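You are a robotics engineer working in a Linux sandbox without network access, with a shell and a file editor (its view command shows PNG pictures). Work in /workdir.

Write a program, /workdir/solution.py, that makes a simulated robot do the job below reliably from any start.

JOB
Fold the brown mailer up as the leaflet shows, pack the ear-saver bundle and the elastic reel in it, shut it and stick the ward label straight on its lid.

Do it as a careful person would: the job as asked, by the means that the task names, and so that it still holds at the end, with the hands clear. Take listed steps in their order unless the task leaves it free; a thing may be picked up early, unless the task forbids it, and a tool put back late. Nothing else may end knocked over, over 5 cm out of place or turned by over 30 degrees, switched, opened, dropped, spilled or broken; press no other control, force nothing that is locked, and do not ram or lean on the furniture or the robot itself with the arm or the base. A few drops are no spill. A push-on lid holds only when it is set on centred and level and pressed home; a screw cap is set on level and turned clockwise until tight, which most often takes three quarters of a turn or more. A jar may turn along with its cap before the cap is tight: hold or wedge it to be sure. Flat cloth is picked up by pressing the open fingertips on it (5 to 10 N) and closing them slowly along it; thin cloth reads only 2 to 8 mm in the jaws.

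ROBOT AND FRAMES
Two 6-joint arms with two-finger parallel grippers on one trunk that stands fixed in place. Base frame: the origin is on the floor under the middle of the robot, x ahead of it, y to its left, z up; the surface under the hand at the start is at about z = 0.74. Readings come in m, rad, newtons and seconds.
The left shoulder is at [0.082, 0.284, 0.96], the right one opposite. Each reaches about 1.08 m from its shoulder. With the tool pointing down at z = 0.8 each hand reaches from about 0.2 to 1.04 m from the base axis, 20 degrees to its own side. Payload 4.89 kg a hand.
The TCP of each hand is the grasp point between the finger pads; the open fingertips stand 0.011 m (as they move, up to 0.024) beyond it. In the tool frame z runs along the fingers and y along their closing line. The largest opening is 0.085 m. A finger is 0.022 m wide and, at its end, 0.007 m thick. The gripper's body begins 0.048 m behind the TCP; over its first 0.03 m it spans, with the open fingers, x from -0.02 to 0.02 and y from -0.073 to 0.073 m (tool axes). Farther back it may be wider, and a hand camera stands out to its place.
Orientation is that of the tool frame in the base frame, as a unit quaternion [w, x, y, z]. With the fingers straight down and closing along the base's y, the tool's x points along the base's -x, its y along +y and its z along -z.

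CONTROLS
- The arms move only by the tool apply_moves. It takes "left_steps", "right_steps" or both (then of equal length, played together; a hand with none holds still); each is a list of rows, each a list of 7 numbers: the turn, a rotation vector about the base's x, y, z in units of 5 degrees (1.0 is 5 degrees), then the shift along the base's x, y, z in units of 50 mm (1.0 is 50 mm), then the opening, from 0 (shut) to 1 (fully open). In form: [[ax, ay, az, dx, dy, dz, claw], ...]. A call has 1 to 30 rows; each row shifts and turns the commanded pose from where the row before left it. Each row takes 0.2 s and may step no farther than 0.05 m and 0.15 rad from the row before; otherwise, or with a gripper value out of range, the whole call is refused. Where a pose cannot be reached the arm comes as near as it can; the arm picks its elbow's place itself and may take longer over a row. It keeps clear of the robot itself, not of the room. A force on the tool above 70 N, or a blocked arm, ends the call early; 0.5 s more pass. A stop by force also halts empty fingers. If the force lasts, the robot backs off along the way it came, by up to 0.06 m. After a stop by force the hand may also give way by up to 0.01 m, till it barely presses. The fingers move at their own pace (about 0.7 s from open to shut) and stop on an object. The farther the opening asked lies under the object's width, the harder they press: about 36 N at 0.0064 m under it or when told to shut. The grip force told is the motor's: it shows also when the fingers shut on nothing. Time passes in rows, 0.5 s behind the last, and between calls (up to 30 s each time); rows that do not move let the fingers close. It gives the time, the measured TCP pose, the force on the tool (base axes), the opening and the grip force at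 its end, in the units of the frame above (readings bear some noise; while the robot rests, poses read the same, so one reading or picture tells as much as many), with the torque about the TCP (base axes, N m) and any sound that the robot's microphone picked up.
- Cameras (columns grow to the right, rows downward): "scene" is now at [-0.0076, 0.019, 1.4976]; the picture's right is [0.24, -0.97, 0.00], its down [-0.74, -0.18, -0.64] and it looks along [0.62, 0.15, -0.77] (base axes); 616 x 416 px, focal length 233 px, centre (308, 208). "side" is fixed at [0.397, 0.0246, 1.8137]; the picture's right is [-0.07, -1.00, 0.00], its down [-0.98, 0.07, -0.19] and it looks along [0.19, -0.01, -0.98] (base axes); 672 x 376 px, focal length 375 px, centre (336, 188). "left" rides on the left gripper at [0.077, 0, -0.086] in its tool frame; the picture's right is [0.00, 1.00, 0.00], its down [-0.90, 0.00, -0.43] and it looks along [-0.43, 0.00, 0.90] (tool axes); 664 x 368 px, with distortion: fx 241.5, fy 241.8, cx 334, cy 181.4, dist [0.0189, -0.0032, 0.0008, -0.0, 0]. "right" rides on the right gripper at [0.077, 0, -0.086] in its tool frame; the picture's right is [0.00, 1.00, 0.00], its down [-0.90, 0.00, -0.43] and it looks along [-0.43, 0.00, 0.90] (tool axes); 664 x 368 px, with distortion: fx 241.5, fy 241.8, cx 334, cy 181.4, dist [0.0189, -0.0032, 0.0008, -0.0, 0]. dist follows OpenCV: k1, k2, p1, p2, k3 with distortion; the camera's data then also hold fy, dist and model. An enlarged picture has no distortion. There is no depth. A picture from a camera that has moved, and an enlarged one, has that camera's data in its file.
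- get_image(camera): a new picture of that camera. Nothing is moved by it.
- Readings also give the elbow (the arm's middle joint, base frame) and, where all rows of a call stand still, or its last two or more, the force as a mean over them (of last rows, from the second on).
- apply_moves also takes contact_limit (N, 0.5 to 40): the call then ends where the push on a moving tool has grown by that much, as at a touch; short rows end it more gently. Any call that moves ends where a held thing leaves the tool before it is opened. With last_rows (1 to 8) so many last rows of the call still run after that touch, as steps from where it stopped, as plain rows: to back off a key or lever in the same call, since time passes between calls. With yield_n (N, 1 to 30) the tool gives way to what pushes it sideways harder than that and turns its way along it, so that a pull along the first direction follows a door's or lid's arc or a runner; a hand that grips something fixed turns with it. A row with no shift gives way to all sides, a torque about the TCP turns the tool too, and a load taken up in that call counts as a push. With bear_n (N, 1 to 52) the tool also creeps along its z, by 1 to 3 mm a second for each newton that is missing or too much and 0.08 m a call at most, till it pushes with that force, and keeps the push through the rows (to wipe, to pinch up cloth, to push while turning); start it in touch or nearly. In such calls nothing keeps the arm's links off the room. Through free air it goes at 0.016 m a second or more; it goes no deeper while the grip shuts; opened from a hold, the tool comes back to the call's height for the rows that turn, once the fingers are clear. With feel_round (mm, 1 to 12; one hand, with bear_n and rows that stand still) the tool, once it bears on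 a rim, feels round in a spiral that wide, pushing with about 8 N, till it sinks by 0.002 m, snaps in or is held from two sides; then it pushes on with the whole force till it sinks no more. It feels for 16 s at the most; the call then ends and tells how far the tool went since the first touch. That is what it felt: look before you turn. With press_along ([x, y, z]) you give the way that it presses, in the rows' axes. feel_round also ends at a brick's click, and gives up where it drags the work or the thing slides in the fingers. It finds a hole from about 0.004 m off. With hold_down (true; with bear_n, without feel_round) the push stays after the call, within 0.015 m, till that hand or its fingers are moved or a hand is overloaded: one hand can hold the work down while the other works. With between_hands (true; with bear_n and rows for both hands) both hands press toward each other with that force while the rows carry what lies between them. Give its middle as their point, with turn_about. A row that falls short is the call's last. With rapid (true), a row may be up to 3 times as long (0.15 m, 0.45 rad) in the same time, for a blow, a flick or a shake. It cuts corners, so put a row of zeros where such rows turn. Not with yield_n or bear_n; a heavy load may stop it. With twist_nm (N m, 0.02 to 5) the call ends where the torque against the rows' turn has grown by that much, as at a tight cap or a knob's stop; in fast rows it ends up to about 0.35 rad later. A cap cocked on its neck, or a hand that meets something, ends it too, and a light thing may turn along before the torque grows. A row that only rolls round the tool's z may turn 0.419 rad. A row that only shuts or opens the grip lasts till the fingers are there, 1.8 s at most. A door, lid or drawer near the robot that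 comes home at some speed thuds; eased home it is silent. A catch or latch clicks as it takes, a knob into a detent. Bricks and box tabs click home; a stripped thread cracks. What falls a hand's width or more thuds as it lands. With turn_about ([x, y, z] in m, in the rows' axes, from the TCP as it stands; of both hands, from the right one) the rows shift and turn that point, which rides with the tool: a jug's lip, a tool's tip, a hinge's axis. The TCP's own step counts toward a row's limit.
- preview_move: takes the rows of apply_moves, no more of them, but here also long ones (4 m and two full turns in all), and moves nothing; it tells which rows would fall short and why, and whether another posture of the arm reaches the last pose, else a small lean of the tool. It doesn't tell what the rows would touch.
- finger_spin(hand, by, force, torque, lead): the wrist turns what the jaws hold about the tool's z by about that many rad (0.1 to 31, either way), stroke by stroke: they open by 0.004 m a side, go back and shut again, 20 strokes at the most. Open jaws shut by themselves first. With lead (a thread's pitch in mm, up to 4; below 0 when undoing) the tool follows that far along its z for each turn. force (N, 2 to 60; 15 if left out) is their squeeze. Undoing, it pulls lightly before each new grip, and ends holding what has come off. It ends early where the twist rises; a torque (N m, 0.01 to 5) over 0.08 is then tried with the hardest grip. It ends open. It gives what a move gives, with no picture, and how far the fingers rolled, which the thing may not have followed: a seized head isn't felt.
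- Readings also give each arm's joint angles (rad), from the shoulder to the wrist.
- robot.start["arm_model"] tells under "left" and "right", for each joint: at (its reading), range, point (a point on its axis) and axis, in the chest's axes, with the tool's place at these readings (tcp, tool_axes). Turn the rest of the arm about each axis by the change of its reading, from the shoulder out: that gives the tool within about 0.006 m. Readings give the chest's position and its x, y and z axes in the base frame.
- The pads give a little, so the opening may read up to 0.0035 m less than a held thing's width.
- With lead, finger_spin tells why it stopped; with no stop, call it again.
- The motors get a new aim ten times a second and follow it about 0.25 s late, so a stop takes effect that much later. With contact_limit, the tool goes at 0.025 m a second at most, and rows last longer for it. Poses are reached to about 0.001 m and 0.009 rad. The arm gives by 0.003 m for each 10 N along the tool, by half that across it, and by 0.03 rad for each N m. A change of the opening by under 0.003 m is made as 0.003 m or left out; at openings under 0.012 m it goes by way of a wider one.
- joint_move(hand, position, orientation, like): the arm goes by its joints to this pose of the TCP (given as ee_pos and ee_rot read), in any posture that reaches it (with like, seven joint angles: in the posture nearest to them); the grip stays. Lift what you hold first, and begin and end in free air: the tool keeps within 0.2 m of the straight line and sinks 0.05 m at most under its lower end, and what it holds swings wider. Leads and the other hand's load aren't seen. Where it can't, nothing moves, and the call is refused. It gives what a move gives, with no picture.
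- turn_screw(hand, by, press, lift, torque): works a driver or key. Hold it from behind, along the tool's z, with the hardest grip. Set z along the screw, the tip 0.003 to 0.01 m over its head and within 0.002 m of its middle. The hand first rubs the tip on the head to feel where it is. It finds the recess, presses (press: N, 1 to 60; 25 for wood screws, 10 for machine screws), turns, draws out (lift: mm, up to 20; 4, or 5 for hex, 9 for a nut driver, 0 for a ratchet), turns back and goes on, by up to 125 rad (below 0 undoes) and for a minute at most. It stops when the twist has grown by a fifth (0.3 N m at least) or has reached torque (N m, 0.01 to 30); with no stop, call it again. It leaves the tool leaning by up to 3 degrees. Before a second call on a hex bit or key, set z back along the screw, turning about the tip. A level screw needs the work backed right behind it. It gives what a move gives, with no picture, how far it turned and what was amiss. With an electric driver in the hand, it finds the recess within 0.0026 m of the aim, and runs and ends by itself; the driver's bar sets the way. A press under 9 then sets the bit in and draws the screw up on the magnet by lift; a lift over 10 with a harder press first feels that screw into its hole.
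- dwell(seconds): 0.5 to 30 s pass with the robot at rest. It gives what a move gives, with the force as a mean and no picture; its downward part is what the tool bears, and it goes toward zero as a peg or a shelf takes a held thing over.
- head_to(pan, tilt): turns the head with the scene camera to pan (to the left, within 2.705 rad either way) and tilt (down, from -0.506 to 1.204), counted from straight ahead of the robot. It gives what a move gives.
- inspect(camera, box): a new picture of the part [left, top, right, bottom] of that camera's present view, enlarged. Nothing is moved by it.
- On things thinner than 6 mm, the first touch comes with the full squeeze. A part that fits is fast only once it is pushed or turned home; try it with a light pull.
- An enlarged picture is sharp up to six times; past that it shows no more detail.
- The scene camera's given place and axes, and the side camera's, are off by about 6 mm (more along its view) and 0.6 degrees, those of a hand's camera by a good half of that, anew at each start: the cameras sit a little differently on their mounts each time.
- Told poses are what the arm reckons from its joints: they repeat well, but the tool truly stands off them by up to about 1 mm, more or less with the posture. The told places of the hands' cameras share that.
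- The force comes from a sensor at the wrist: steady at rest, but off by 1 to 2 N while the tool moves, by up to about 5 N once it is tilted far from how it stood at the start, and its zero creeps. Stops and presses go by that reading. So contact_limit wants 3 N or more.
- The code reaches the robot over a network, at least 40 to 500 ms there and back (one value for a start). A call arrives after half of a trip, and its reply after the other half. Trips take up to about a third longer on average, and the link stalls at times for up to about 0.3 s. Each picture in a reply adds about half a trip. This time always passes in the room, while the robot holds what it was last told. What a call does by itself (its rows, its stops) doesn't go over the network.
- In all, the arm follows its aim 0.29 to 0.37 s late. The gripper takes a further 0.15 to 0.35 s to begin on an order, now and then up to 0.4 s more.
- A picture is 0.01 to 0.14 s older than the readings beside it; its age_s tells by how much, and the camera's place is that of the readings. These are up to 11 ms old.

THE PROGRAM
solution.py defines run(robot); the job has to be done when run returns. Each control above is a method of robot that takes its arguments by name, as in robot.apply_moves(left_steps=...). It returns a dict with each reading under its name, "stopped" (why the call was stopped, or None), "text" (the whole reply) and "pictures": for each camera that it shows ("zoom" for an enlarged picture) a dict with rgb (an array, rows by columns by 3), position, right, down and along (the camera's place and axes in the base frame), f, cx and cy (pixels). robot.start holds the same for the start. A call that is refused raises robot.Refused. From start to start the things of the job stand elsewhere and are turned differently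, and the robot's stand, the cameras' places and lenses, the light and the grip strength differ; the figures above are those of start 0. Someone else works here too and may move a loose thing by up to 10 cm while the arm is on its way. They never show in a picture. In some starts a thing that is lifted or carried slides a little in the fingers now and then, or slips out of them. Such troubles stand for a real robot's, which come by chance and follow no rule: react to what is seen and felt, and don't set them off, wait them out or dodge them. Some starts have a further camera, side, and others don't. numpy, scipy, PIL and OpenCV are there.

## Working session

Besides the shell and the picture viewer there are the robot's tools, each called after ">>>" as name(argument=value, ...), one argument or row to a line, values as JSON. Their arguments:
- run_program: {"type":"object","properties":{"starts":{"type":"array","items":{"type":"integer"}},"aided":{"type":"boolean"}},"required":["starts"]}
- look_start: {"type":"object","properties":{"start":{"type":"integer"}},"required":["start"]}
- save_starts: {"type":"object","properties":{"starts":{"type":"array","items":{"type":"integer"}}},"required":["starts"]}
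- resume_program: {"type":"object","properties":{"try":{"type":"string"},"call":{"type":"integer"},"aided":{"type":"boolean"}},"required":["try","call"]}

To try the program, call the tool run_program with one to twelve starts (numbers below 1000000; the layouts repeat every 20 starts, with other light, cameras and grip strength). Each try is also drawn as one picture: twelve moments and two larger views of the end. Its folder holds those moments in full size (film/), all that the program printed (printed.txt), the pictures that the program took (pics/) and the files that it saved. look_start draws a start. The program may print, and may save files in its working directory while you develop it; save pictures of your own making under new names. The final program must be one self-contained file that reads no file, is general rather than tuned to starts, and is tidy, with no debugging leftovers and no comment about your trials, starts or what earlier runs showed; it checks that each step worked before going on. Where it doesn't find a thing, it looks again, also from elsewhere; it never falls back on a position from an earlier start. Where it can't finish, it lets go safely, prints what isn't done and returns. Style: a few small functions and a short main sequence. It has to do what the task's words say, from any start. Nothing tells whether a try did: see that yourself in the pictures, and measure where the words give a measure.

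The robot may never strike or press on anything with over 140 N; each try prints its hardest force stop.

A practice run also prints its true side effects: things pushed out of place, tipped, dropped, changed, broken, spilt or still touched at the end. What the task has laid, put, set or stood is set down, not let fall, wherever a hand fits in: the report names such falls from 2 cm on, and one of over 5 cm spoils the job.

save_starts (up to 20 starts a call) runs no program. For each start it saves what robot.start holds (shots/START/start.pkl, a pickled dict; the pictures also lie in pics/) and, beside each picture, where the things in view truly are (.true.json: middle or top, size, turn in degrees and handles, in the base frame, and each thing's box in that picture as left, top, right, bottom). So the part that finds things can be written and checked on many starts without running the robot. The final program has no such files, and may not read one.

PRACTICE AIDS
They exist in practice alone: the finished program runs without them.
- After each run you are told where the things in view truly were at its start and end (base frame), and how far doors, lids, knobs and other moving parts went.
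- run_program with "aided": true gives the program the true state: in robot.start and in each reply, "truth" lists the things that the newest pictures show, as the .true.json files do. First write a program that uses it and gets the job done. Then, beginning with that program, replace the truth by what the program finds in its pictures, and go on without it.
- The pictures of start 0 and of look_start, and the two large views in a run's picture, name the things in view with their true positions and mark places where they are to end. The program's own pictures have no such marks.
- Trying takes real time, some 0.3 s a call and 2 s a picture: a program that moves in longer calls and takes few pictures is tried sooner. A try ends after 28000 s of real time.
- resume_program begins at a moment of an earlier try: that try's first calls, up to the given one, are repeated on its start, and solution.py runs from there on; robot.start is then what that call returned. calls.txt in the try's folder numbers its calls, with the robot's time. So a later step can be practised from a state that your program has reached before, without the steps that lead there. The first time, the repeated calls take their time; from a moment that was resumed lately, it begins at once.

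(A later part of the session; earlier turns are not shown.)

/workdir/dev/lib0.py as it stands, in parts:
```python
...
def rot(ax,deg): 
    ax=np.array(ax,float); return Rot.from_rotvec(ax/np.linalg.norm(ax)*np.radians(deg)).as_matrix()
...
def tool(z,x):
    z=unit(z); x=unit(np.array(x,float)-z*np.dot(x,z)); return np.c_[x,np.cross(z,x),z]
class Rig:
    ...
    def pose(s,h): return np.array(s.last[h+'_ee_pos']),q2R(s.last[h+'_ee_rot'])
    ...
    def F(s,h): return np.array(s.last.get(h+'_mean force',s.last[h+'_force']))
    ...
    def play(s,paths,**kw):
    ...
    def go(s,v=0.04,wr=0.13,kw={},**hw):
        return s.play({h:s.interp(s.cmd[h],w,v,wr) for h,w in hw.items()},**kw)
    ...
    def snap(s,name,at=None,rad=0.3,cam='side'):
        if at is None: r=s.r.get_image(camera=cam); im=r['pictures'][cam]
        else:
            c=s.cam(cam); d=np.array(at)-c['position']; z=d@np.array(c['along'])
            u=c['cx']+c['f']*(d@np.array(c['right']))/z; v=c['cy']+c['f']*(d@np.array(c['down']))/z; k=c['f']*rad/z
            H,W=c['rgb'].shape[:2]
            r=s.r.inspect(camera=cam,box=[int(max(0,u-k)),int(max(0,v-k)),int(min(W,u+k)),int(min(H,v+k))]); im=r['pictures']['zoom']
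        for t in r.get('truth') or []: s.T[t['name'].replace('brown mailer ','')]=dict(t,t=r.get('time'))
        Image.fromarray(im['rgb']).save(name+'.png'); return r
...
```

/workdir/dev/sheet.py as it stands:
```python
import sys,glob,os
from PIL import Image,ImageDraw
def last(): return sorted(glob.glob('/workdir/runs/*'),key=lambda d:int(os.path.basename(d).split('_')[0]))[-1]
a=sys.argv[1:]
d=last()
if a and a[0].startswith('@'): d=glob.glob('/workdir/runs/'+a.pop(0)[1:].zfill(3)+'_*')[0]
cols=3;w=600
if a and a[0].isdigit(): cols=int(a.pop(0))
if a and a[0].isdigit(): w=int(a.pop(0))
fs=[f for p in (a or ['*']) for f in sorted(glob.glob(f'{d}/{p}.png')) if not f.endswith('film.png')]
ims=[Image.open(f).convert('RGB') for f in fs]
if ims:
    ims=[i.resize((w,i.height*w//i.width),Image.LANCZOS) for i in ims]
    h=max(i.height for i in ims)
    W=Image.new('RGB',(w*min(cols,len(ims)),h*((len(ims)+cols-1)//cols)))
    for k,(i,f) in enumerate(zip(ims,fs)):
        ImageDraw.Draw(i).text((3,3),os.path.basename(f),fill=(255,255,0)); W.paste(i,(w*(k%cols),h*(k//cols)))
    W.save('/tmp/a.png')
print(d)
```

>>> run_program(
  starts=[1,21,41],
  aided=true,
)

```text
start 1: the program ran to its end; ended at 15 s after 8 calls; force stops 0; side effects: sp mailer is still touched; picture: runs/007_start1/film.png
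truly, at the start (base frame, m): brown mailer middle [0.607, -0.133, 0.741], turned -45.0 degrees; ear-saver bundle middle [0.463, 0.137, 0.749], turned -53.0 degrees; brown mailer inside top [0.609, -0.13, 0.743], turned -45.0 degrees; elastic reel middle [0.637, 0.224, 0.749], turned 166.0 degrees; ward label middle [0.874, -0.198, 0.815], turned -75.0 degrees; brown mailer front wall middle [0.544, -0.195, 0.741], turned to 0.0 degrees (shut 90.0, open 0.0); brown mailer right front ear middle [0.633, -0.283, 0.741], turned to -0.0 degrees (shut 90.0, open 0.0); brown mailer right outer wall middle [0.702, -0.229, 0.741], turned to -0.0 degrees (shut 90.0, open 0.0); brown mailer left front ear middle [0.457, -0.106, 0.741], turned to -0.0 degrees (shut 90.0, open 0.0); brown mailer right wall top middle [0.726, -0.253, 0.741], turned to 0.0 degrees (shut 90.0, open 0.0); brown mailer left lid wing middle [0.649, 0.072, 0.741], turned to 0.0 degrees (shut 90.0, open 0.0); brown mailer right inner wall middle [0.751, -0.278, 0.741], turned to 0.0 degrees (shut 90.0, open 0.0); brown mailer left back ear middle [0.58, 0.017, 0.741], turned to 0.0 degrees (shut 90.0, open 0.0); brown mailer left outer wall middle [0.511, -0.037, 0.741], turned to -0.0 degrees (shut 90.0, open 0.0); brown mailer back wall middle [0.669, -0.071, 0.741], turned to -0.0 degrees (shut 90.0, open 0.0); brown mailer right back ear middle [0.756, -0.16, 0.741], turned to 0.0 degrees (shut 90.0, open 0.0)
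truly, at the end (base frame, m): brown mailer middle [0.607, -0.133, 0.741], turned -45.0 degrees; ear-saver bundle middle [0.463, 0.137, 0.749], turned -53.0 degrees; brown mailer inside top [0.61, -0.13, 0.743], turned -45.0 degrees; elastic reel middle [0.637, 0.224, 0.749], turned 166.0 degrees; ward label middle [0.874, -0.198, 0.815], turned -75.0 degrees; brown mailer left outer wall middle [0.511, -0.037, 0.741], turned to 0.0 degrees (shut 90.0, open 0.0); brown mailer right front ear middle [0.633, -0.283, 0.742], turned to -0.0 degrees (shut 90.0, open 0.0); brown mailer left back ear middle [0.58, 0.017, 0.741], turned to 0.0 degrees (shut 90.0, open 0.0); brown mailer left wall top middle [0.487, -0.013, 0.742], turned to -0.0 degrees (shut 90.0, open 0.0); brown mailer front wall middle [0.545, -0.195, 0.742], turned to 0.0 degrees (shut 90.0, open 0.0); brown mailer left front ear middle [0.457, -0.106, 0.742], turned to 0.0 degrees (shut 90.0, open 0.0); brown mailer back wall middle [0.669, -0.071, 0.741], turned to 0.0 degrees (shut 90.0, open 0.0); brown mailer left inner wall middle [0.463, 0.012, 0.742], turned to -0.0 degrees (shut 90.0, open 0.0); brown mailer right outer wall middle [0.702, -0.229, 0.741], turned to -0.0 degrees (shut 90.0, open 0.0); brown mailer right wall top middle [0.727, -0.254, 0.742], turned to -0.0 degrees (shut 90.0, open 0.0); brown mailer left lid wing middle [0.649, 0.072, 0.742], turned to 0.0 degrees (shut 90.0, open 0.0)
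truly, parts that move: brown mailer front wall turns from 90 (shut) to 0 (open) degrees: 0 at the start, 0 to 0 on the way, 0 at the end; brown mailer right front ear turns from 90 (shut) to 0 (open) degrees: -0 at the start, -0 to -0 on the way, -0 at the end; brown mailer right outer wall turns from 90 (shut) to 0 (open) degrees: -0 at the start, -0 to -0 on the way, -0 at the end; brown mailer left front ear turns from 90 (shut) to 0 (open) degrees: -0 at the start, -0 to -0 on the way, 0 at the end; brown mailer right wall top turns from 90 (shut) to 0 (open) degrees: 0 at the start, 0 to 0 on the way, -0 at the end; brown mailer left lid wing turns from 90 (shut) to 0 (open) degrees: 0 at the start, 0 to 0 on the way, 0 at the end; brown mailer right inner wall turns from 90 (shut) to 0 (open) degrees: 0 at the start, 0 to 0 on the way, 0 at the end; brown mailer left back ear turns from 90 (shut) to 0 (open) degrees: 0 at the start, 0 to 0 on the way, 0 at the end

start 21: the program ran to its end; ended at 12 s after 8 calls; force stops 0; side effects: sp mailer is still touched; picture: runs/007_start21/film.png
truly, at the start (base frame, m): brown mailer middle [0.606, -0.133, 0.741], turned -45.0 degrees; ear-saver bundle middle [0.463, 0.136, 0.749], turned -53.0 degrees; brown mailer inside top [0.609, -0.13, 0.743], turned -45.0 degrees; elastic reel middle [0.637, 0.224, 0.749], turned 166.0 degrees; ward label middle [0.874, -0.199, 0.815], turned -75.0 degrees; brown mailer left lid wing middle [0.649, 0.072, 0.741], turned to 0.0 degrees (shut 90.0, open 0.0); brown mailer left back ear middle [0.58, 0.016, 0.741], turned to 0.0 degrees (shut 90.0, open 0.0); brown mailer front wall middle [0.544, -0.195, 0.741], turned to 0.0 degrees (shut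 90.0, open 0.0); brown mailer right front ear middle [0.633, -0.283, 0.741], turned to -0.0 degrees (shut 90.0, open 0.0); brown mailer left inner wall middle [0.463, 0.012, 0.741], turned to 0.0 degrees (shut 90.0, open 0.0); brown mailer left wall top middle [0.487, -0.013, 0.741], turned to 0.0 degrees (shut 90.0, open 0.0); brown mailer left outer wall middle [0.511, -0.037, 0.741], turned to -0.0 degrees (shut 90.0, open 0.0); brown mailer right outer wall middle [0.702, -0.229, 0.741], turned to -0.0 degrees (shut 90.0, open 0.0); brown mailer lid middle [0.73, -0.01, 0.741], turned to -0.0 degrees (shut 90.0, open 0.0); brown mailer right wall top middle [0.726, -0.254, 0.741], turned to 0.0 degrees (shut 90.0, open 0.0); brown mailer left front ear middle [0.457, -0.106, 0.741], turned to -0.0 degrees (shut 90.0, open 0.0)
truly, at the end (base frame, m): brown mailer middle [0.608, -0.133, 0.741], turned -45.0 degrees; ear-saver bundle middle [0.463, 0.136, 0.749], turned -53.0 degrees; brown mailer inside top [0.61, -0.13, 0.743], turned -45.0 degrees; elastic reel middle [0.637, 0.224, 0.749], turned 166.0 degrees; ward label middle [0.874, -0.199, 0.815], turned -75.0 degrees; brown mailer left outer wall middle [0.512, -0.038, 0.741], turned to 0.0 degrees (shut 90.0, open 0.0); brown mailer right front ear middle [0.636, -0.283, 0.742], turned to -0.0 degrees (shut 90.0, open 0.0); brown mailer left back ear middle [0.58, 0.016, 0.742], turned to 0.0 degrees (shut 90.0, open 0.0); brown mailer left wall top middle [0.487, -0.014, 0.742], turned to -0.0 degrees (shut 90.0, open 0.0); brown mailer front wall middle [0.546, -0.195, 0.742], turned to 0.5 degrees (shut 90.0, open 0.0); brown mailer left front ear middle [0.458, -0.107, 0.742], turned to 0.0 degrees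 (shut 90.0, open 0.0); brown mailer back wall middle [0.67, -0.07, 0.742], turned to 0.0 degrees (shut 90.0, open 0.0); brown mailer left inner wall middle [0.463, 0.011, 0.742], turned to -0.0 degrees (shut 90.0, open 0.0); brown mailer right outer wall middle [0.704, -0.228, 0.742], turned to -0.0 degrees (shut 90.0, open 0.0); brown mailer right wall top middle [0.728, -0.253, 0.742], turned to -0.0 degrees (shut 90.0, open 0.0); brown mailer left lid wing middle [0.649, 0.072, 0.742], turned to 0.0 degrees (shut 90.0, open 0.0)
truly, parts that move: brown mailer left lid wing turns from 90 (shut) to 0 (open) degrees: 0 at the start, 0 to 0 on the way, 0 at the end; brown mailer left back ear turns from 90 (shut) to 0 (open) degrees: 0 at the start, 0 to 0 on the way, 0 at the end; brown mailer front wall turns from 90 (shut) to 0 (open) degrees: 0 at the start, 0 to 0.5 on the way, 0.5 at the end; brown mailer right front ear turns from 90 (shut) to 0 (open) degrees: -0 at the start, -0 to -0 on the way, -0 at the end; brown mailer left inner wall turns from 90 (shut) to 0 (open) degrees: 0 at the start, 0 to 0 on the way, -0 at the end; brown mailer left wall top turns from 90 (shut) to 0 (open) degrees: 0 at the start, 0 to 0 on the way, -0 at the end; brown mailer left outer wall turns from 90 (shut) to 0 (open) degrees: -0 at the start, -0 to -0 on the way, 0 at the end; brown mailer right outer wall turns from 90 (shut) to 0 (open) degrees: -0 at the start, -0 to -0 on the way, -0 at the end

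start 41: the program ran to its end; ended at 14 s after 8 calls; force stops 0; side effects: sp mailer is still touched; picture: runs/007_start41/film.png
truly, at the start (base frame, m): brown mailer middle [0.606, -0.133, 0.741], turned -45.0 degrees; ear-saver bundle middle [0.463, 0.136, 0.749], turned -53.0 degrees; brown mailer inside top [0.609, -0.13, 0.743], turned -45.0 degrees; elastic reel middle [0.637, 0.224, 0.749], turned 166.0 degrees; ward label middle [0.874, -0.199, 0.815], turned -75.0 degrees; brown mailer front wall middle [0.544, -0.195, 0.741], turned to 0.0 degrees (shut 90.0, open 0.0); brown mailer left front ear middle [0.457, -0.106, 0.741], turned to -0.0 degrees (shut 90.0, open 0.0); brown mailer right front ear middle [0.633, -0.283, 0.741], turned to -0.0 degrees (shut 90.0, open 0.0); brown mailer left outer wall middle [0.511, -0.037, 0.741], turned to -0.0 degrees (shut 90.0, open 0.0); brown mailer right outer wall middle [0.702, -0.229, 0.741], turned to -0.0 degrees (shut 90.0, open 0.0); brown mailer left wall top middle [0.487, -0.013, 0.741], turned to 0.0 degrees (shut 90.0, open 0.0); brown mailer back wall middle [0.669, -0.071, 0.741], turned to -0.0 degrees (shut 90.0, open 0.0); brown mailer right wall top middle [0.726, -0.254, 0.741], turned to 0.0 degrees (shut 90.0, open 0.0); brown mailer left inner wall middle [0.463, 0.012, 0.741], turned to 0.0 degrees (shut 90.0, open 0.0); brown mailer left lid wing middle [0.649, 0.072, 0.741], turned to 0.0 degrees (shut 90.0, open 0.0); brown mailer left back ear middle [0.58, 0.016, 0.741], turned to 0.0 degrees (shut 90.0, open 0.0)
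truly, at the end (base frame, m): brown mailer middle [0.607, -0.133, 0.741], turned -45.0 degrees; ear-saver bundle middle [0.463, 0.136, 0.749], turned -53.0 degrees; brown mailer inside top [0.609, -0.131, 0.743], turned -45.0 degrees; elastic reel middle [0.637, 0.224, 0.749], turned 166.0 degrees; ward label middle [0.874, -0.199, 0.815], turned -75.0 degrees; brown mailer right front ear middle [0.633, -0.283, 0.742], turned to -0.0 degrees (shut 90.0, open 0.0); brown mailer left outer wall middle [0.511, -0.038, 0.741], turned to 0.0 degrees (shut 90.0, open 0.0); brown mailer front wall middle [0.544, -0.195, 0.742], turned to 0.0 degrees (shut 90.0, open 0.0); brown mailer left back ear middle [0.58, 0.016, 0.741], turned to 0.0 degrees (shut 90.0, open 0.0); brown mailer left wall top middle [0.487, -0.013, 0.742], turned to -0.0 degrees (shut 90.0, open 0.0); brown mailer right outer wall middle [0.702, -0.229, 0.742], turned to -0.0 degrees (shut 90.0, open 0.0); brown mailer left front ear middle [0.457, -0.106, 0.742], turned to 0.0 degrees (shut 90.0, open 0.0); brown mailer back wall middle [0.669, -0.071, 0.741], turned to 0.0 degrees (shut 90.0, open 0.0); brown mailer right wall top middle [0.726, -0.254, 0.742], turned to -0.0 degrees (shut 90.0, open 0.0); brown mailer left inner wall middle [0.463, 0.011, 0.742], turned to -0.0 degrees (shut 90.0, open 0.0); brown mailer right inner wall middle [0.751, -0.278, 0.742], turned to -0.0 degrees (shut 90.0, open 0.0)
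truly, parts that move: brown mailer front wall turns from 90 (shut) to 0 (open) degrees: 0 at the start, 0 to 0 on the way, 0 at the end; brown mailer left front ear turns from 90 (shut) to 0 (open) degrees: -0 at the start, -0 to -0 on the way, 0 at the end; brown mailer right front ear turns from 90 (shut) to 0 (open) degrees: -0 at the start, -0 to -0 on the way, -0 at the end; brown mailer left outer wall turns from 90 (shut) to 0 (open) degrees: -0 at the start, -0 to -0 on the way, 0 at the end; brown mailer right outer wall turns from 90 (shut) to 0 (open) degrees: -0 at the start, -0 to -0 on the way, -0 at the end; brown mailer left wall top turns from 90 (shut) to 0 (open) degrees: 0 at the start, 0 to 0 on the way, -0 at the end; brown mailer back wall turns from 90 (shut) to 0 (open) degrees: -0 at the start, -0 to -0 on the way, 0 at the end; brown mailer right wall top turns from 90 (shut) to 0 (open) degrees: 0 at the start, 0 to 0 on the way, -0 at the end
```

```bash
cd /workdir; for d in $(ls -d runs/* | tail -3); do cat $d/log.txt | cut -c1-200; done; python3 - <<'E'
from PIL import Image
import glob
fs=sorted(glob.glob('/workdir/runs/*/s0.png'))[-3:]
W=Image.new('RGB',(1500,280))
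for i,f in enumerate(fs): W.paste(Image.open(f).resize((500,277)),(500*i,0))
W.save('/tmp/a.png')
E
```

```text
variant 2 /workdir/runs/007_start1 Thu Dec 24 22:52:20 2026
table tip [  79.8 -122.5   -0.9] F [-0.21 -1.34  0.8 ] 0.0 8.8 19
up tip [  80.1 -122.5   -1.1] F [-0.64 -2.62 -1.6 ] 0.0 11.3 29
push tip [  80.3 -122.3   -1. ] F [ -0.71 -18.24  -0.9 ] 0.0 12.9 33
10 tip [  80.  -115.9    9.8] F [ 0.28 -0.42 -0.4 ] 0.0 14.7 38
variant 1 /workdir/runs/007_start21 Thu Dec 24 22:52:18 2026
table tip [  79.3 -123.3    0.1] F [-0.42 -1.13  3.5 ] 0.0 6.4 13
up tip [  79.3 -122.1    0.1] F [ 0.21 -0.49 -0.2 ] 0.0 8.5 23
push tip [  80.4 -118.7    0.4] F [ 1.06 -4.17  0.  ] 0.0 10.1 28
10 tip [  79.7 -116.3   10.3] F [-0.14 -0.42 -0.6 ] 0.5 11.9 34
variant 0 /workdir/runs/007_start41 Thu Dec 24 22:52:17 2026
table tip [  79.4 -123.4   -0.9] F [ 0.42 -0.99  0.4 ] 0.0 8.4 17
up tip [  79.3 -123.5   -1. ] F [-1.63 -2.47 -1.5 ] 0.0 9.9 24
push tip [  79.3 -123.2   -0.8] F [ -1.63 -18.88   0.9 ] 0.0 11.3 27
10 tip [  79.5 -116.5    9.3] F [-1.56 -0.57 -0.4 ] 0.0 13.8 35
```

View /tmp/a.png

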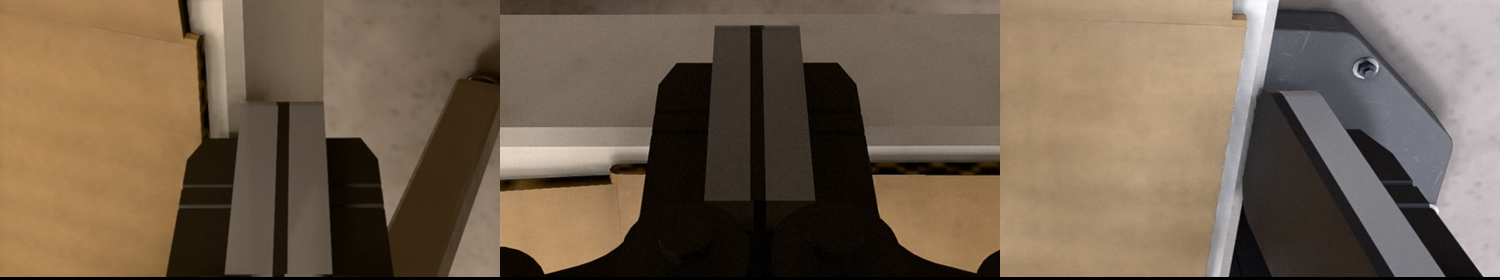

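```bash
cd /workdir/dev; cat > e5.py <<'E'
import os
def run(robot):
    g=Rig(robot); t0=time.time(); S=int(os.getcwd().split('start')[-1]); g.p('start',S)
    m=g.T['brown mailer']; C=np.array([*m['centre'][:2],0.74]); M=rot(Z,m['yaw'])
    W=lambda x,y,z: C+M@np.array([x,y,z])/1e3
    D=lambda *v: M@np.array(v,float)
    if S==9:
        RL=tool(D(0.25,-0.35,-1),D(-1,0,0)); pl=lambda z:(W(30,35,z)-RL[:,2]*0.024,RL,0)
        RR=tool(D(0,0.12,-1),D(1,0,0)); w=0.4; off=np.array([0,0.017,0.0225]); names=['front wall']; H=56.5; r0=62.8
        P=lambda u,z: W(30,-u,z)
    else:
        RL=tool(-Z,D(0,-1,0)); pl=lambda z:(W(-50,0,z+9),RL,1)
        RR=tool(D(-0.12,0,-1),D(0,-1,0)); w=0.4; off=np.array([0,-0.017,0.0225]); names=['right outer wall','right wall top','right inner wall']; H=169.5; r0=62.5
        P=lambda u,z: W(u,0,z)
    tip=lambda p,R=RR: (p-R@off,R,w)
    def st(tag):
        p,R=g.pose('right'); g.p(tag,'tip',((p+R@off-C)@M*1e3).round(1),'F',(g.F('right')@M-F0).round(2),[g.T.get(n,{}).get('now') for n in names],g.T['brown mailer']['centre'],g.last['time'],round(time.time()-t0))
    r=g.go(left=[pl(150),pl(7)],right=[tip(P(H+r0+5,150)),tip(P(H+r0+5,6))])
    F0=g.F('right')@M
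    g.play({'left':[g.cmd['left']]*4},bear_n=30,hold_down=True,press_along=[0,0,-1])
    g.go(right=[tip(P(H+r0+5,-1.5))],v=0.003); st('table')
    p,R=g.pose('right'); z0=(p+R@off-C)[2]*1e3+0.0
    g.snap('s0',W(0,0,50),0.3)
    g.go(right=[tip(P(H+r0+3,z0)),tip(P(H+r0-3,z0))],v=0.003); st('push')
    def arc(a,rr): return tip(P(H+rr*np.cos(np.radians(a)),z0+rr*np.sin(np.radians(a))))
    for a in (10,30,60):
        g.go(right=[arc(b,r0-3) for b in {10:(5,10),30:(17,24,30),60:(37,45,52,60)}[a]],v=0.006); st(a)
        if max(g.T.get(n,{}).get('now',0) for n in names)<1.5: return
    g.go(right=[arc(70,r0-5),arc(80,r0-10)],v=0.006); st(80)
    cur=80
    for a in (90,70,50,30,120,90,60,150,120,90,60):
        g.go(right=[arc(b,r0-12) for b in np.linspace(cur,a,1+int(np.ceil(abs(a-cur)/12)))[1:]],v=0.012); cur=a; st(a)
    robot.dwell(seconds=4); g.play({'right':[g.cmd['right']]}); st('later');g.snap('s1',W(0,0,50),0.3)
E
./mk lib0.py e5.py
```

```text
(no output)
```

>>> run_program(
  starts=[1,9],
  aided=true,
)

```text
start 1: the program ran to its end; ended at 44 s after 23 calls; force stops 0; side effects: sp mailer is still touched; picture: runs/008_start1/film.png
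truly, at the start (base frame, m): brown mailer middle [0.607, -0.133, 0.741], turned -45.0 degrees; ear-saver bundle middle [0.463, 0.137, 0.749], turned -53.0 degrees; brown mailer inside top [0.609, -0.13, 0.743], turned -45.0 degrees; elastic reel middle [0.637, 0.224, 0.749], turned 166.0 degrees; ward label middle [0.874, -0.198, 0.815], turned -75.0 degrees; brown mailer front wall middle [0.544, -0.195, 0.741], turned to 0.0 degrees (shut 90.0, open 0.0); brown mailer right front ear middle [0.633, -0.283, 0.741], turned to -0.0 degrees (shut 90.0, open 0.0); brown mailer right outer wall middle [0.702, -0.229, 0.741], turned to -0.0 degrees (shut 90.0, open 0.0); brown mailer left front ear middle [0.457, -0.106, 0.741], turned to -0.0 degrees (shut 90.0, open 0.0); brown mailer right wall top middle [0.726, -0.253, 0.741], turned to 0.0 degrees (shut 90.0, open 0.0); brown mailer left lid wing middle [0.649, 0.072, 0.741], turned to 0.0 degrees (shut 90.0, open 0.0); brown mailer right inner wall middle [0.751, -0.278, 0.741], turned to 0.0 degrees (shut 90.0, open 0.0); brown mailer left back ear middle [0.58, 0.017, 0.741], turned to 0.0 degrees (shut 90.0, open 0.0); brown mailer left outer wall middle [0.511, -0.037, 0.741], turned to -0.0 degrees (shut 90.0, open 0.0); brown mailer back wall middle [0.669, -0.071, 0.741], turned to -0.0 degrees (shut 90.0, open 0.0); brown mailer right back ear middle [0.756, -0.16, 0.741], turned to 0.0 degrees (shut 90.0, open 0.0)
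truly, at the end (base frame, m): brown mailer middle [0.607, -0.133, 0.741], turned -45.0 degrees; ear-saver bundle middle [0.463, 0.137, 0.749], turned -53.0 degrees; brown mailer inside top [0.61, -0.13, 0.743], turned -45.0 degrees; elastic reel middle [0.637, 0.224, 0.749], turned 166.0 degrees; ward label middle [0.874, -0.198, 0.815], turned -75.0 degrees; brown mailer right inner wall middle [0.733, -0.26, 0.773], turned to 77.1 degrees (shut 90.0, open 0.0); brown mailer right wall top middle [0.727, -0.253, 0.742], turned to 2.7 degrees (shut 90.0, open 0.0); brown mailer right outer wall middle [0.702, -0.229, 0.742], turned to 0.1 degrees (shut 90.0, open 0.0); brown mailer left outer wall middle [0.512, -0.037, 0.742], turned to 0.0 degrees (shut 90.0, open 0.0); brown mailer back wall middle [0.669, -0.071, 0.741], turned to 0.0 degrees (shut 90.0, open 0.0); brown mailer front wall middle [0.545, -0.195, 0.742], turned to 0.0 degrees (shut 90.0, open 0.0); brown mailer left back ear middle [0.58, 0.017, 0.742], turned to 0.0 degrees (shut 90.0, open 0.0); brown mailer left front ear middle [0.457, -0.106, 0.742], turned to 0.0 degrees (shut 90.0, open 0.0); brown mailer left wall top middle [0.487, -0.013, 0.742], turned to -0.0 degrees (shut 90.0, open 0.0); brown mailer right front ear middle [0.634, -0.283, 0.742], turned to -0.0 degrees (shut 90.0, open 0.0); brown mailer right back ear middle [0.756, -0.161, 0.742], turned to 0.0 degrees (shut 90.0, open 0.0)
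truly, parts that move: brown mailer front wall turns from 90 (shut) to 0 (open) degrees: 0 at the start, 0 to 0 on the way, 0 at the end; brown mailer right front ear turns from 90 (shut) to 0 (open) degrees: -0 at the start, -0 to -0 on the way, -0 at the end; brown mailer right outer wall turns from 90 (shut) to 0 (open) degrees: -0 at the start, -0 to 6.9 on the way, 0.1 at the end; brown mailer left front ear turns from 90 (shut) to 0 (open) degrees: -0 at the start, -0 to -0 on the way, 0 at the end; brown mailer right wall top turns from 90 (shut) to 0 (open) degrees: 0 at the start, 0 to 14.3 on the way, 2.7 at the end; brown mailer left lid wing turns from 90 (shut) to 0 (open) degrees: 0 at the start, 0 to 0 on the way, 0 at the end; brown mailer right inner wall turns from 90 (shut) to 0 (open) degrees: 0 at the start, 0 to 144.4 on the way, 77.1 at the end; brown mailer left back ear turns from 90 (shut) to 0 (open) degrees: 0 at the start, 0 to 0 on the way, 0 at the end

start 9: the program ran to its end; ended at 12 s after 6 calls; force stops 0; side effects: sp mailer is still touched; picture: runs/008_start9/film.png
truly, at the start (base frame, m): brown mailer middle [0.737, 0.006, 0.741], turned -57.0 degrees; ear-saver bundle middle [0.705, 0.285, 0.749], turned 14.0 degrees; brown mailer inside top [0.74, 0.008, 0.743], turned -57.0 degrees; elastic reel middle [0.579, 0.334, 0.749], turned -4.0 degrees; ward label middle [0.976, -0.242, 0.815], turned -31.0 degrees; brown mailer right front ear middle [0.733, -0.146, 0.741], turned to -0.0 degrees (shut 90.0, open 0.0); brown mailer left inner wall middle [0.625, 0.177, 0.741], turned to 0.0 degrees (shut 90.0, open 0.0); brown mailer left wall top middle [0.644, 0.148, 0.741], turned to 0.0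 degrees (shut 90.0, open 0.0); brown mailer left back ear middle [0.741, 0.158, 0.741], turned to 0.0 degrees (shut 90.0, open 0.0); brown mailer left outer wall middle [0.663, 0.119, 0.741], turned to -0.0 degrees (shut 90.0, open 0.0); brown mailer right wall top middle [0.83, -0.136, 0.741], turned to 0.0 degrees (shut 90.0, open 0.0); brown mailer right inner wall middle [0.849, -0.165, 0.741], turned to 0.0 degrees (shut 90.0, open 0.0); brown mailer right outer wall middle [0.811, -0.107, 0.741], turned to -0.0 degrees (shut 90.0, open 0.0); brown mailer left lid wing middle [0.82, 0.198, 0.741], turned to 0.0 degrees (shut 90.0, open 0.0); brown mailer front wall middle [0.664, -0.042, 0.741], turned to 0.0 degrees (shut 90.0, open 0.0); brown mailer left front ear middle [0.596, 0.063, 0.741], turned to -0.0 degrees (shut 90.0, open 0.0)
truly, at the end (base frame, m): brown mailer middle [0.737, 0.006, 0.741], turned -57.0 degrees; ear-saver bundle middle [0.705, 0.285, 0.749], turned 14.0 degrees; brown mailer inside top [0.741, 0.008, 0.743], turned -57.0 degrees; elastic reel middle [0.579, 0.334, 0.749], turned -4.0 degrees; ward label middle [0.976, -0.242, 0.815], turned -31.0 degrees; brown mailer front wall middle [0.664, -0.042, 0.742], turned to -0.0 degrees (shut 90.0, open 0.0); brown mailer back wall middle [0.811, 0.054, 0.741], turned to 0.0 degrees (shut 90.0, open 0.0); brown mailer right front ear middle [0.733, -0.146, 0.741], turned to 0.0 degrees (shut 90.0, open 0.0); brown mailer right back ear middle [0.878, -0.051, 0.741], turned to 0.0 degrees (shut 90.0, open 0.0); brown mailer right outer wall middle [0.811, -0.107, 0.741], turned to 0.0 degrees (shut 90.0, open 0.0); brown mailer lid middle [0.883, 0.101, 0.742], turned to -0.0 degrees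 (shut 90.0, open 0.0); brown mailer right wall top middle [0.83, -0.136, 0.742], turned to -0.0 degrees (shut 90.0, open 0.0); brown mailer left back ear middle [0.742, 0.158, 0.742], turned to 0.0 degrees (shut 90.0, open 0.0); brown mailer left front ear middle [0.596, 0.063, 0.742], turned to -0.0 degrees (shut 90.0, open 0.0); brown mailer right lid wing middle [0.947, 0.005, 0.742], turned to 0.0 degrees (shut 90.0, open 0.0); brown mailer left outer wall middle [0.664, 0.119, 0.742], turned to 0.0 degrees (shut 90.0, open 0.0)
truly, parts that move: brown mailer right front ear turns from 90 (shut) to 0 (open) degrees: -0 at the start, -0 to -0 on the way, 0 at the end; brown mailer left inner wall turns from 90 (shut) to 0 (open) degrees: 0 at the start, 0 to 0 on the way, 0 at the end; brown mailer left wall top turns from 90 (shut) to 0 (open) degrees: 0 at the start, 0 to 0 on the way, 0 at the end; brown mailer left back ear turns from 90 (shut) to 0 (open) degrees: 0 at the start, 0 to 0 on the way, 0 at the end; brown mailer left outer wall turns from 90 (shut) to 0 (open) degrees: -0 at the start, -0 to -0 on the way, 0 at the end; brown mailer right wall top turns from 90 (shut) to 0 (open) degrees: 0 at the start, 0 to 0 on the way, -0 at the end; brown mailer right inner wall turns from 90 (shut) to 0 (open) degrees: 0 at the start, 0 to 0 on the way, 0 at the end; brown mailer right outer wall turns from 90 (shut) to 0 (open) degrees: -0 at the start, -0 to -0 on the way, 0 at the end
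```

```bash
cd /workdir; for d in $(ls -d runs/* | tail -2); do cat $d/log.txt | cut -c1-200; done
```

```text
start 1
table tip [237.7  -0.6   0.9] F [-0.14 -0.42  5.9 ] [0.0, -0.0, -0.0] [0.607, -0.133, 0.741] 6.7 16
push tip [232.2  -0.4   1.7] F [ 9.05  0.71 -0.4 ] [0.0, 0.2, 0.2] [0.607, -0.133, 0.741] 9.3 24
10 tip [230.9  -0.4  12.2] F [6.93 0.   0.2 ] [0.0, 4.9, 5.0] [0.607, -0.133, 0.741] 10.7 28
30 tip [224.   -0.2  32.1] F [7.42 0.49 1.3 ] [-0.0, 14.3, 14.6] [0.607, -0.133, 0.741] 12.9 34
60 tip [201.9  -0.3  55.3] F [6.01 1.77 5.  ] [-0.0, 13.8, 45.8] [0.607, -0.133, 0.741] 15.5 42
80 tip [179.5  -0.7  52. ] F [0.85 0.28 0.4 ] [0.8, 8.3, 74.1] [0.607, -0.133, 0.741] 17.5 47
90 tip [170.   -0.7  51.8] F [1.06 1.2  1.1 ] [1.7, 10.5, 81.7] [0.607, -0.133, 0.741] 18.6 50
70 tip [187.6  -0.5  48.7] F [-0.35  0.21  0.3 ] [2.5, 7.7, 64.6] [0.607, -0.133, 0.741] 20.1 54
50 tip [202.2  -1.   39.6] F [-0.78 -0.07 -0.3 ] [1.9, 5.1, 52.5] [0.607, -0.133, 0.741] 21.5 58
30 tip [213.5  -0.5  26.6] F [-0.    0.57  0.2 ] [0.3, 2.8, 42.5] [0.607, -0.133, 0.741] 22.9 63
120 tip [145.1  -0.7  45.2] F [1.98 0.14 1.  ] [6.9, 12.1, 110.2] [0.607, -0.133, 0.741] 25.6 72
90 tip [169.4  -0.7  51.4] F [-0.42  0.71 -0.7 ] [4.7, 6.9, 83.4] [0.607, -0.133, 0.741] 27.2 77
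60 tip [195.   -0.5  44.8] F [-0.71  0.57  0.7 ] [2.1, 3.6, 61.6] [0.607, -0.133, 0.741] 28.8 82
150 tip [126.3   0.   26.7] F [ 1.06 -0.49  1.4 ] [0.5, 9.9, 144.4] [0.607, -0.133, 0.741] 32.2 94
120 tip [144.6  -0.3  44.3] F [-1.06 -0.21  0.  ] [0.2, 6.4, 118.2] [0.607, -0.133, 0.741] 33.8 98
90 tip [170.3  -0.1  50.9] F [-0.21  1.06  0.3 ] [0.1, 3.9, 90.0] [0.607, -0.133, 0.741] 35.4 104
60 tip [195.    0.1  43.8] F [-0.57  0.57 -0.4 ] [0.1, 2.7, 77.1] [0.607, -0.133, 0.741] 37.0 107
later tip [195.1   0.1  43.9] F [-0.53  0.57 -0.34] [0.1, 2.7, 77.1] [0.607, -0.133, 0.741] 43.0 120
start 9
table tip [  29.2 -124.4    1.5] F [-0.91 -0.48  3.9 ] [-0.0] [0.737, 0.006, 0.741] 8.0 15
push tip [  29.9 -116.7    4.3] F [ 0.37 -1.08  1.1 ] [-0.0] [0.737, 0.006, 0.741] 10.2 22
10 tip [  29.8 -115.1   12.6] F [-0.36  0.36 -0.6 ] [-0.0] [0.737, 0.006, 0.741] 12.2 26
```

```bash
cd /workdir
cat > dev/truth.py <<'E'
import json,glob,pickle,numpy as np
def truth(s):
    T={}
    for f in glob.glob(f'/workdir/shots/{s}/pics/*.true.json'):
        for t in json.load(open(f))['things']: T[t['name']]=t
    return T
def start(s): return pickle.load(open(f'/workdir/shots/{s}/start.pkl','rb'))
E
cd dev; python3 - <<'E'
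from truth import *
import cv2
tiles=[]
for s in range(20):
    c=start(s)['pictures']['side']
    xs=np.arange(1.2,0.0,-0.003); ys=np.arange(0.65,-0.85,-0.003)
    X,Y=np.meshgrid(xs,ys,indexing='ij'); d=np.stack([X,Y,X*0+0.74],-1)-c['position']
    z=d@np.array(c['along']); u=c['cx']+c['f']*(d@np.array(c['right']))/z; v=c['cy']+c['f']*(d@np.array(c['down']))/z
    im=cv2.remap(c['rgb'],u.astype('f'),v.astype('f'),cv2.INTER_LINEAR)
    P=lambda x,y:(int((0.65-y)/0.003),int((1.2-x)/0.003))
    for y in(.42,-.42): cv2.circle(im,P(.06,y),int(.92/.003),(255,0,0),1); cv2.circle(im,P(.06,y),25,(255,0,0),2)
    for x in np.arange(0,1.21,.2):
        for y in np.arange(-.8,.61,.2): cv2.drawMarker(im,P(x,y),(0,120,255),0,5)
    cv2.putText(im,str(s),(5,25),0,.9,(255,255,0),2); tiles.append(im)
cv2.imwrite('/tmp/a.png',np.vstack([np.hstack(tiles[i:i+4]) for i in range(0,20,4)])[...,::-1])
E
```

```text
(no output)
```

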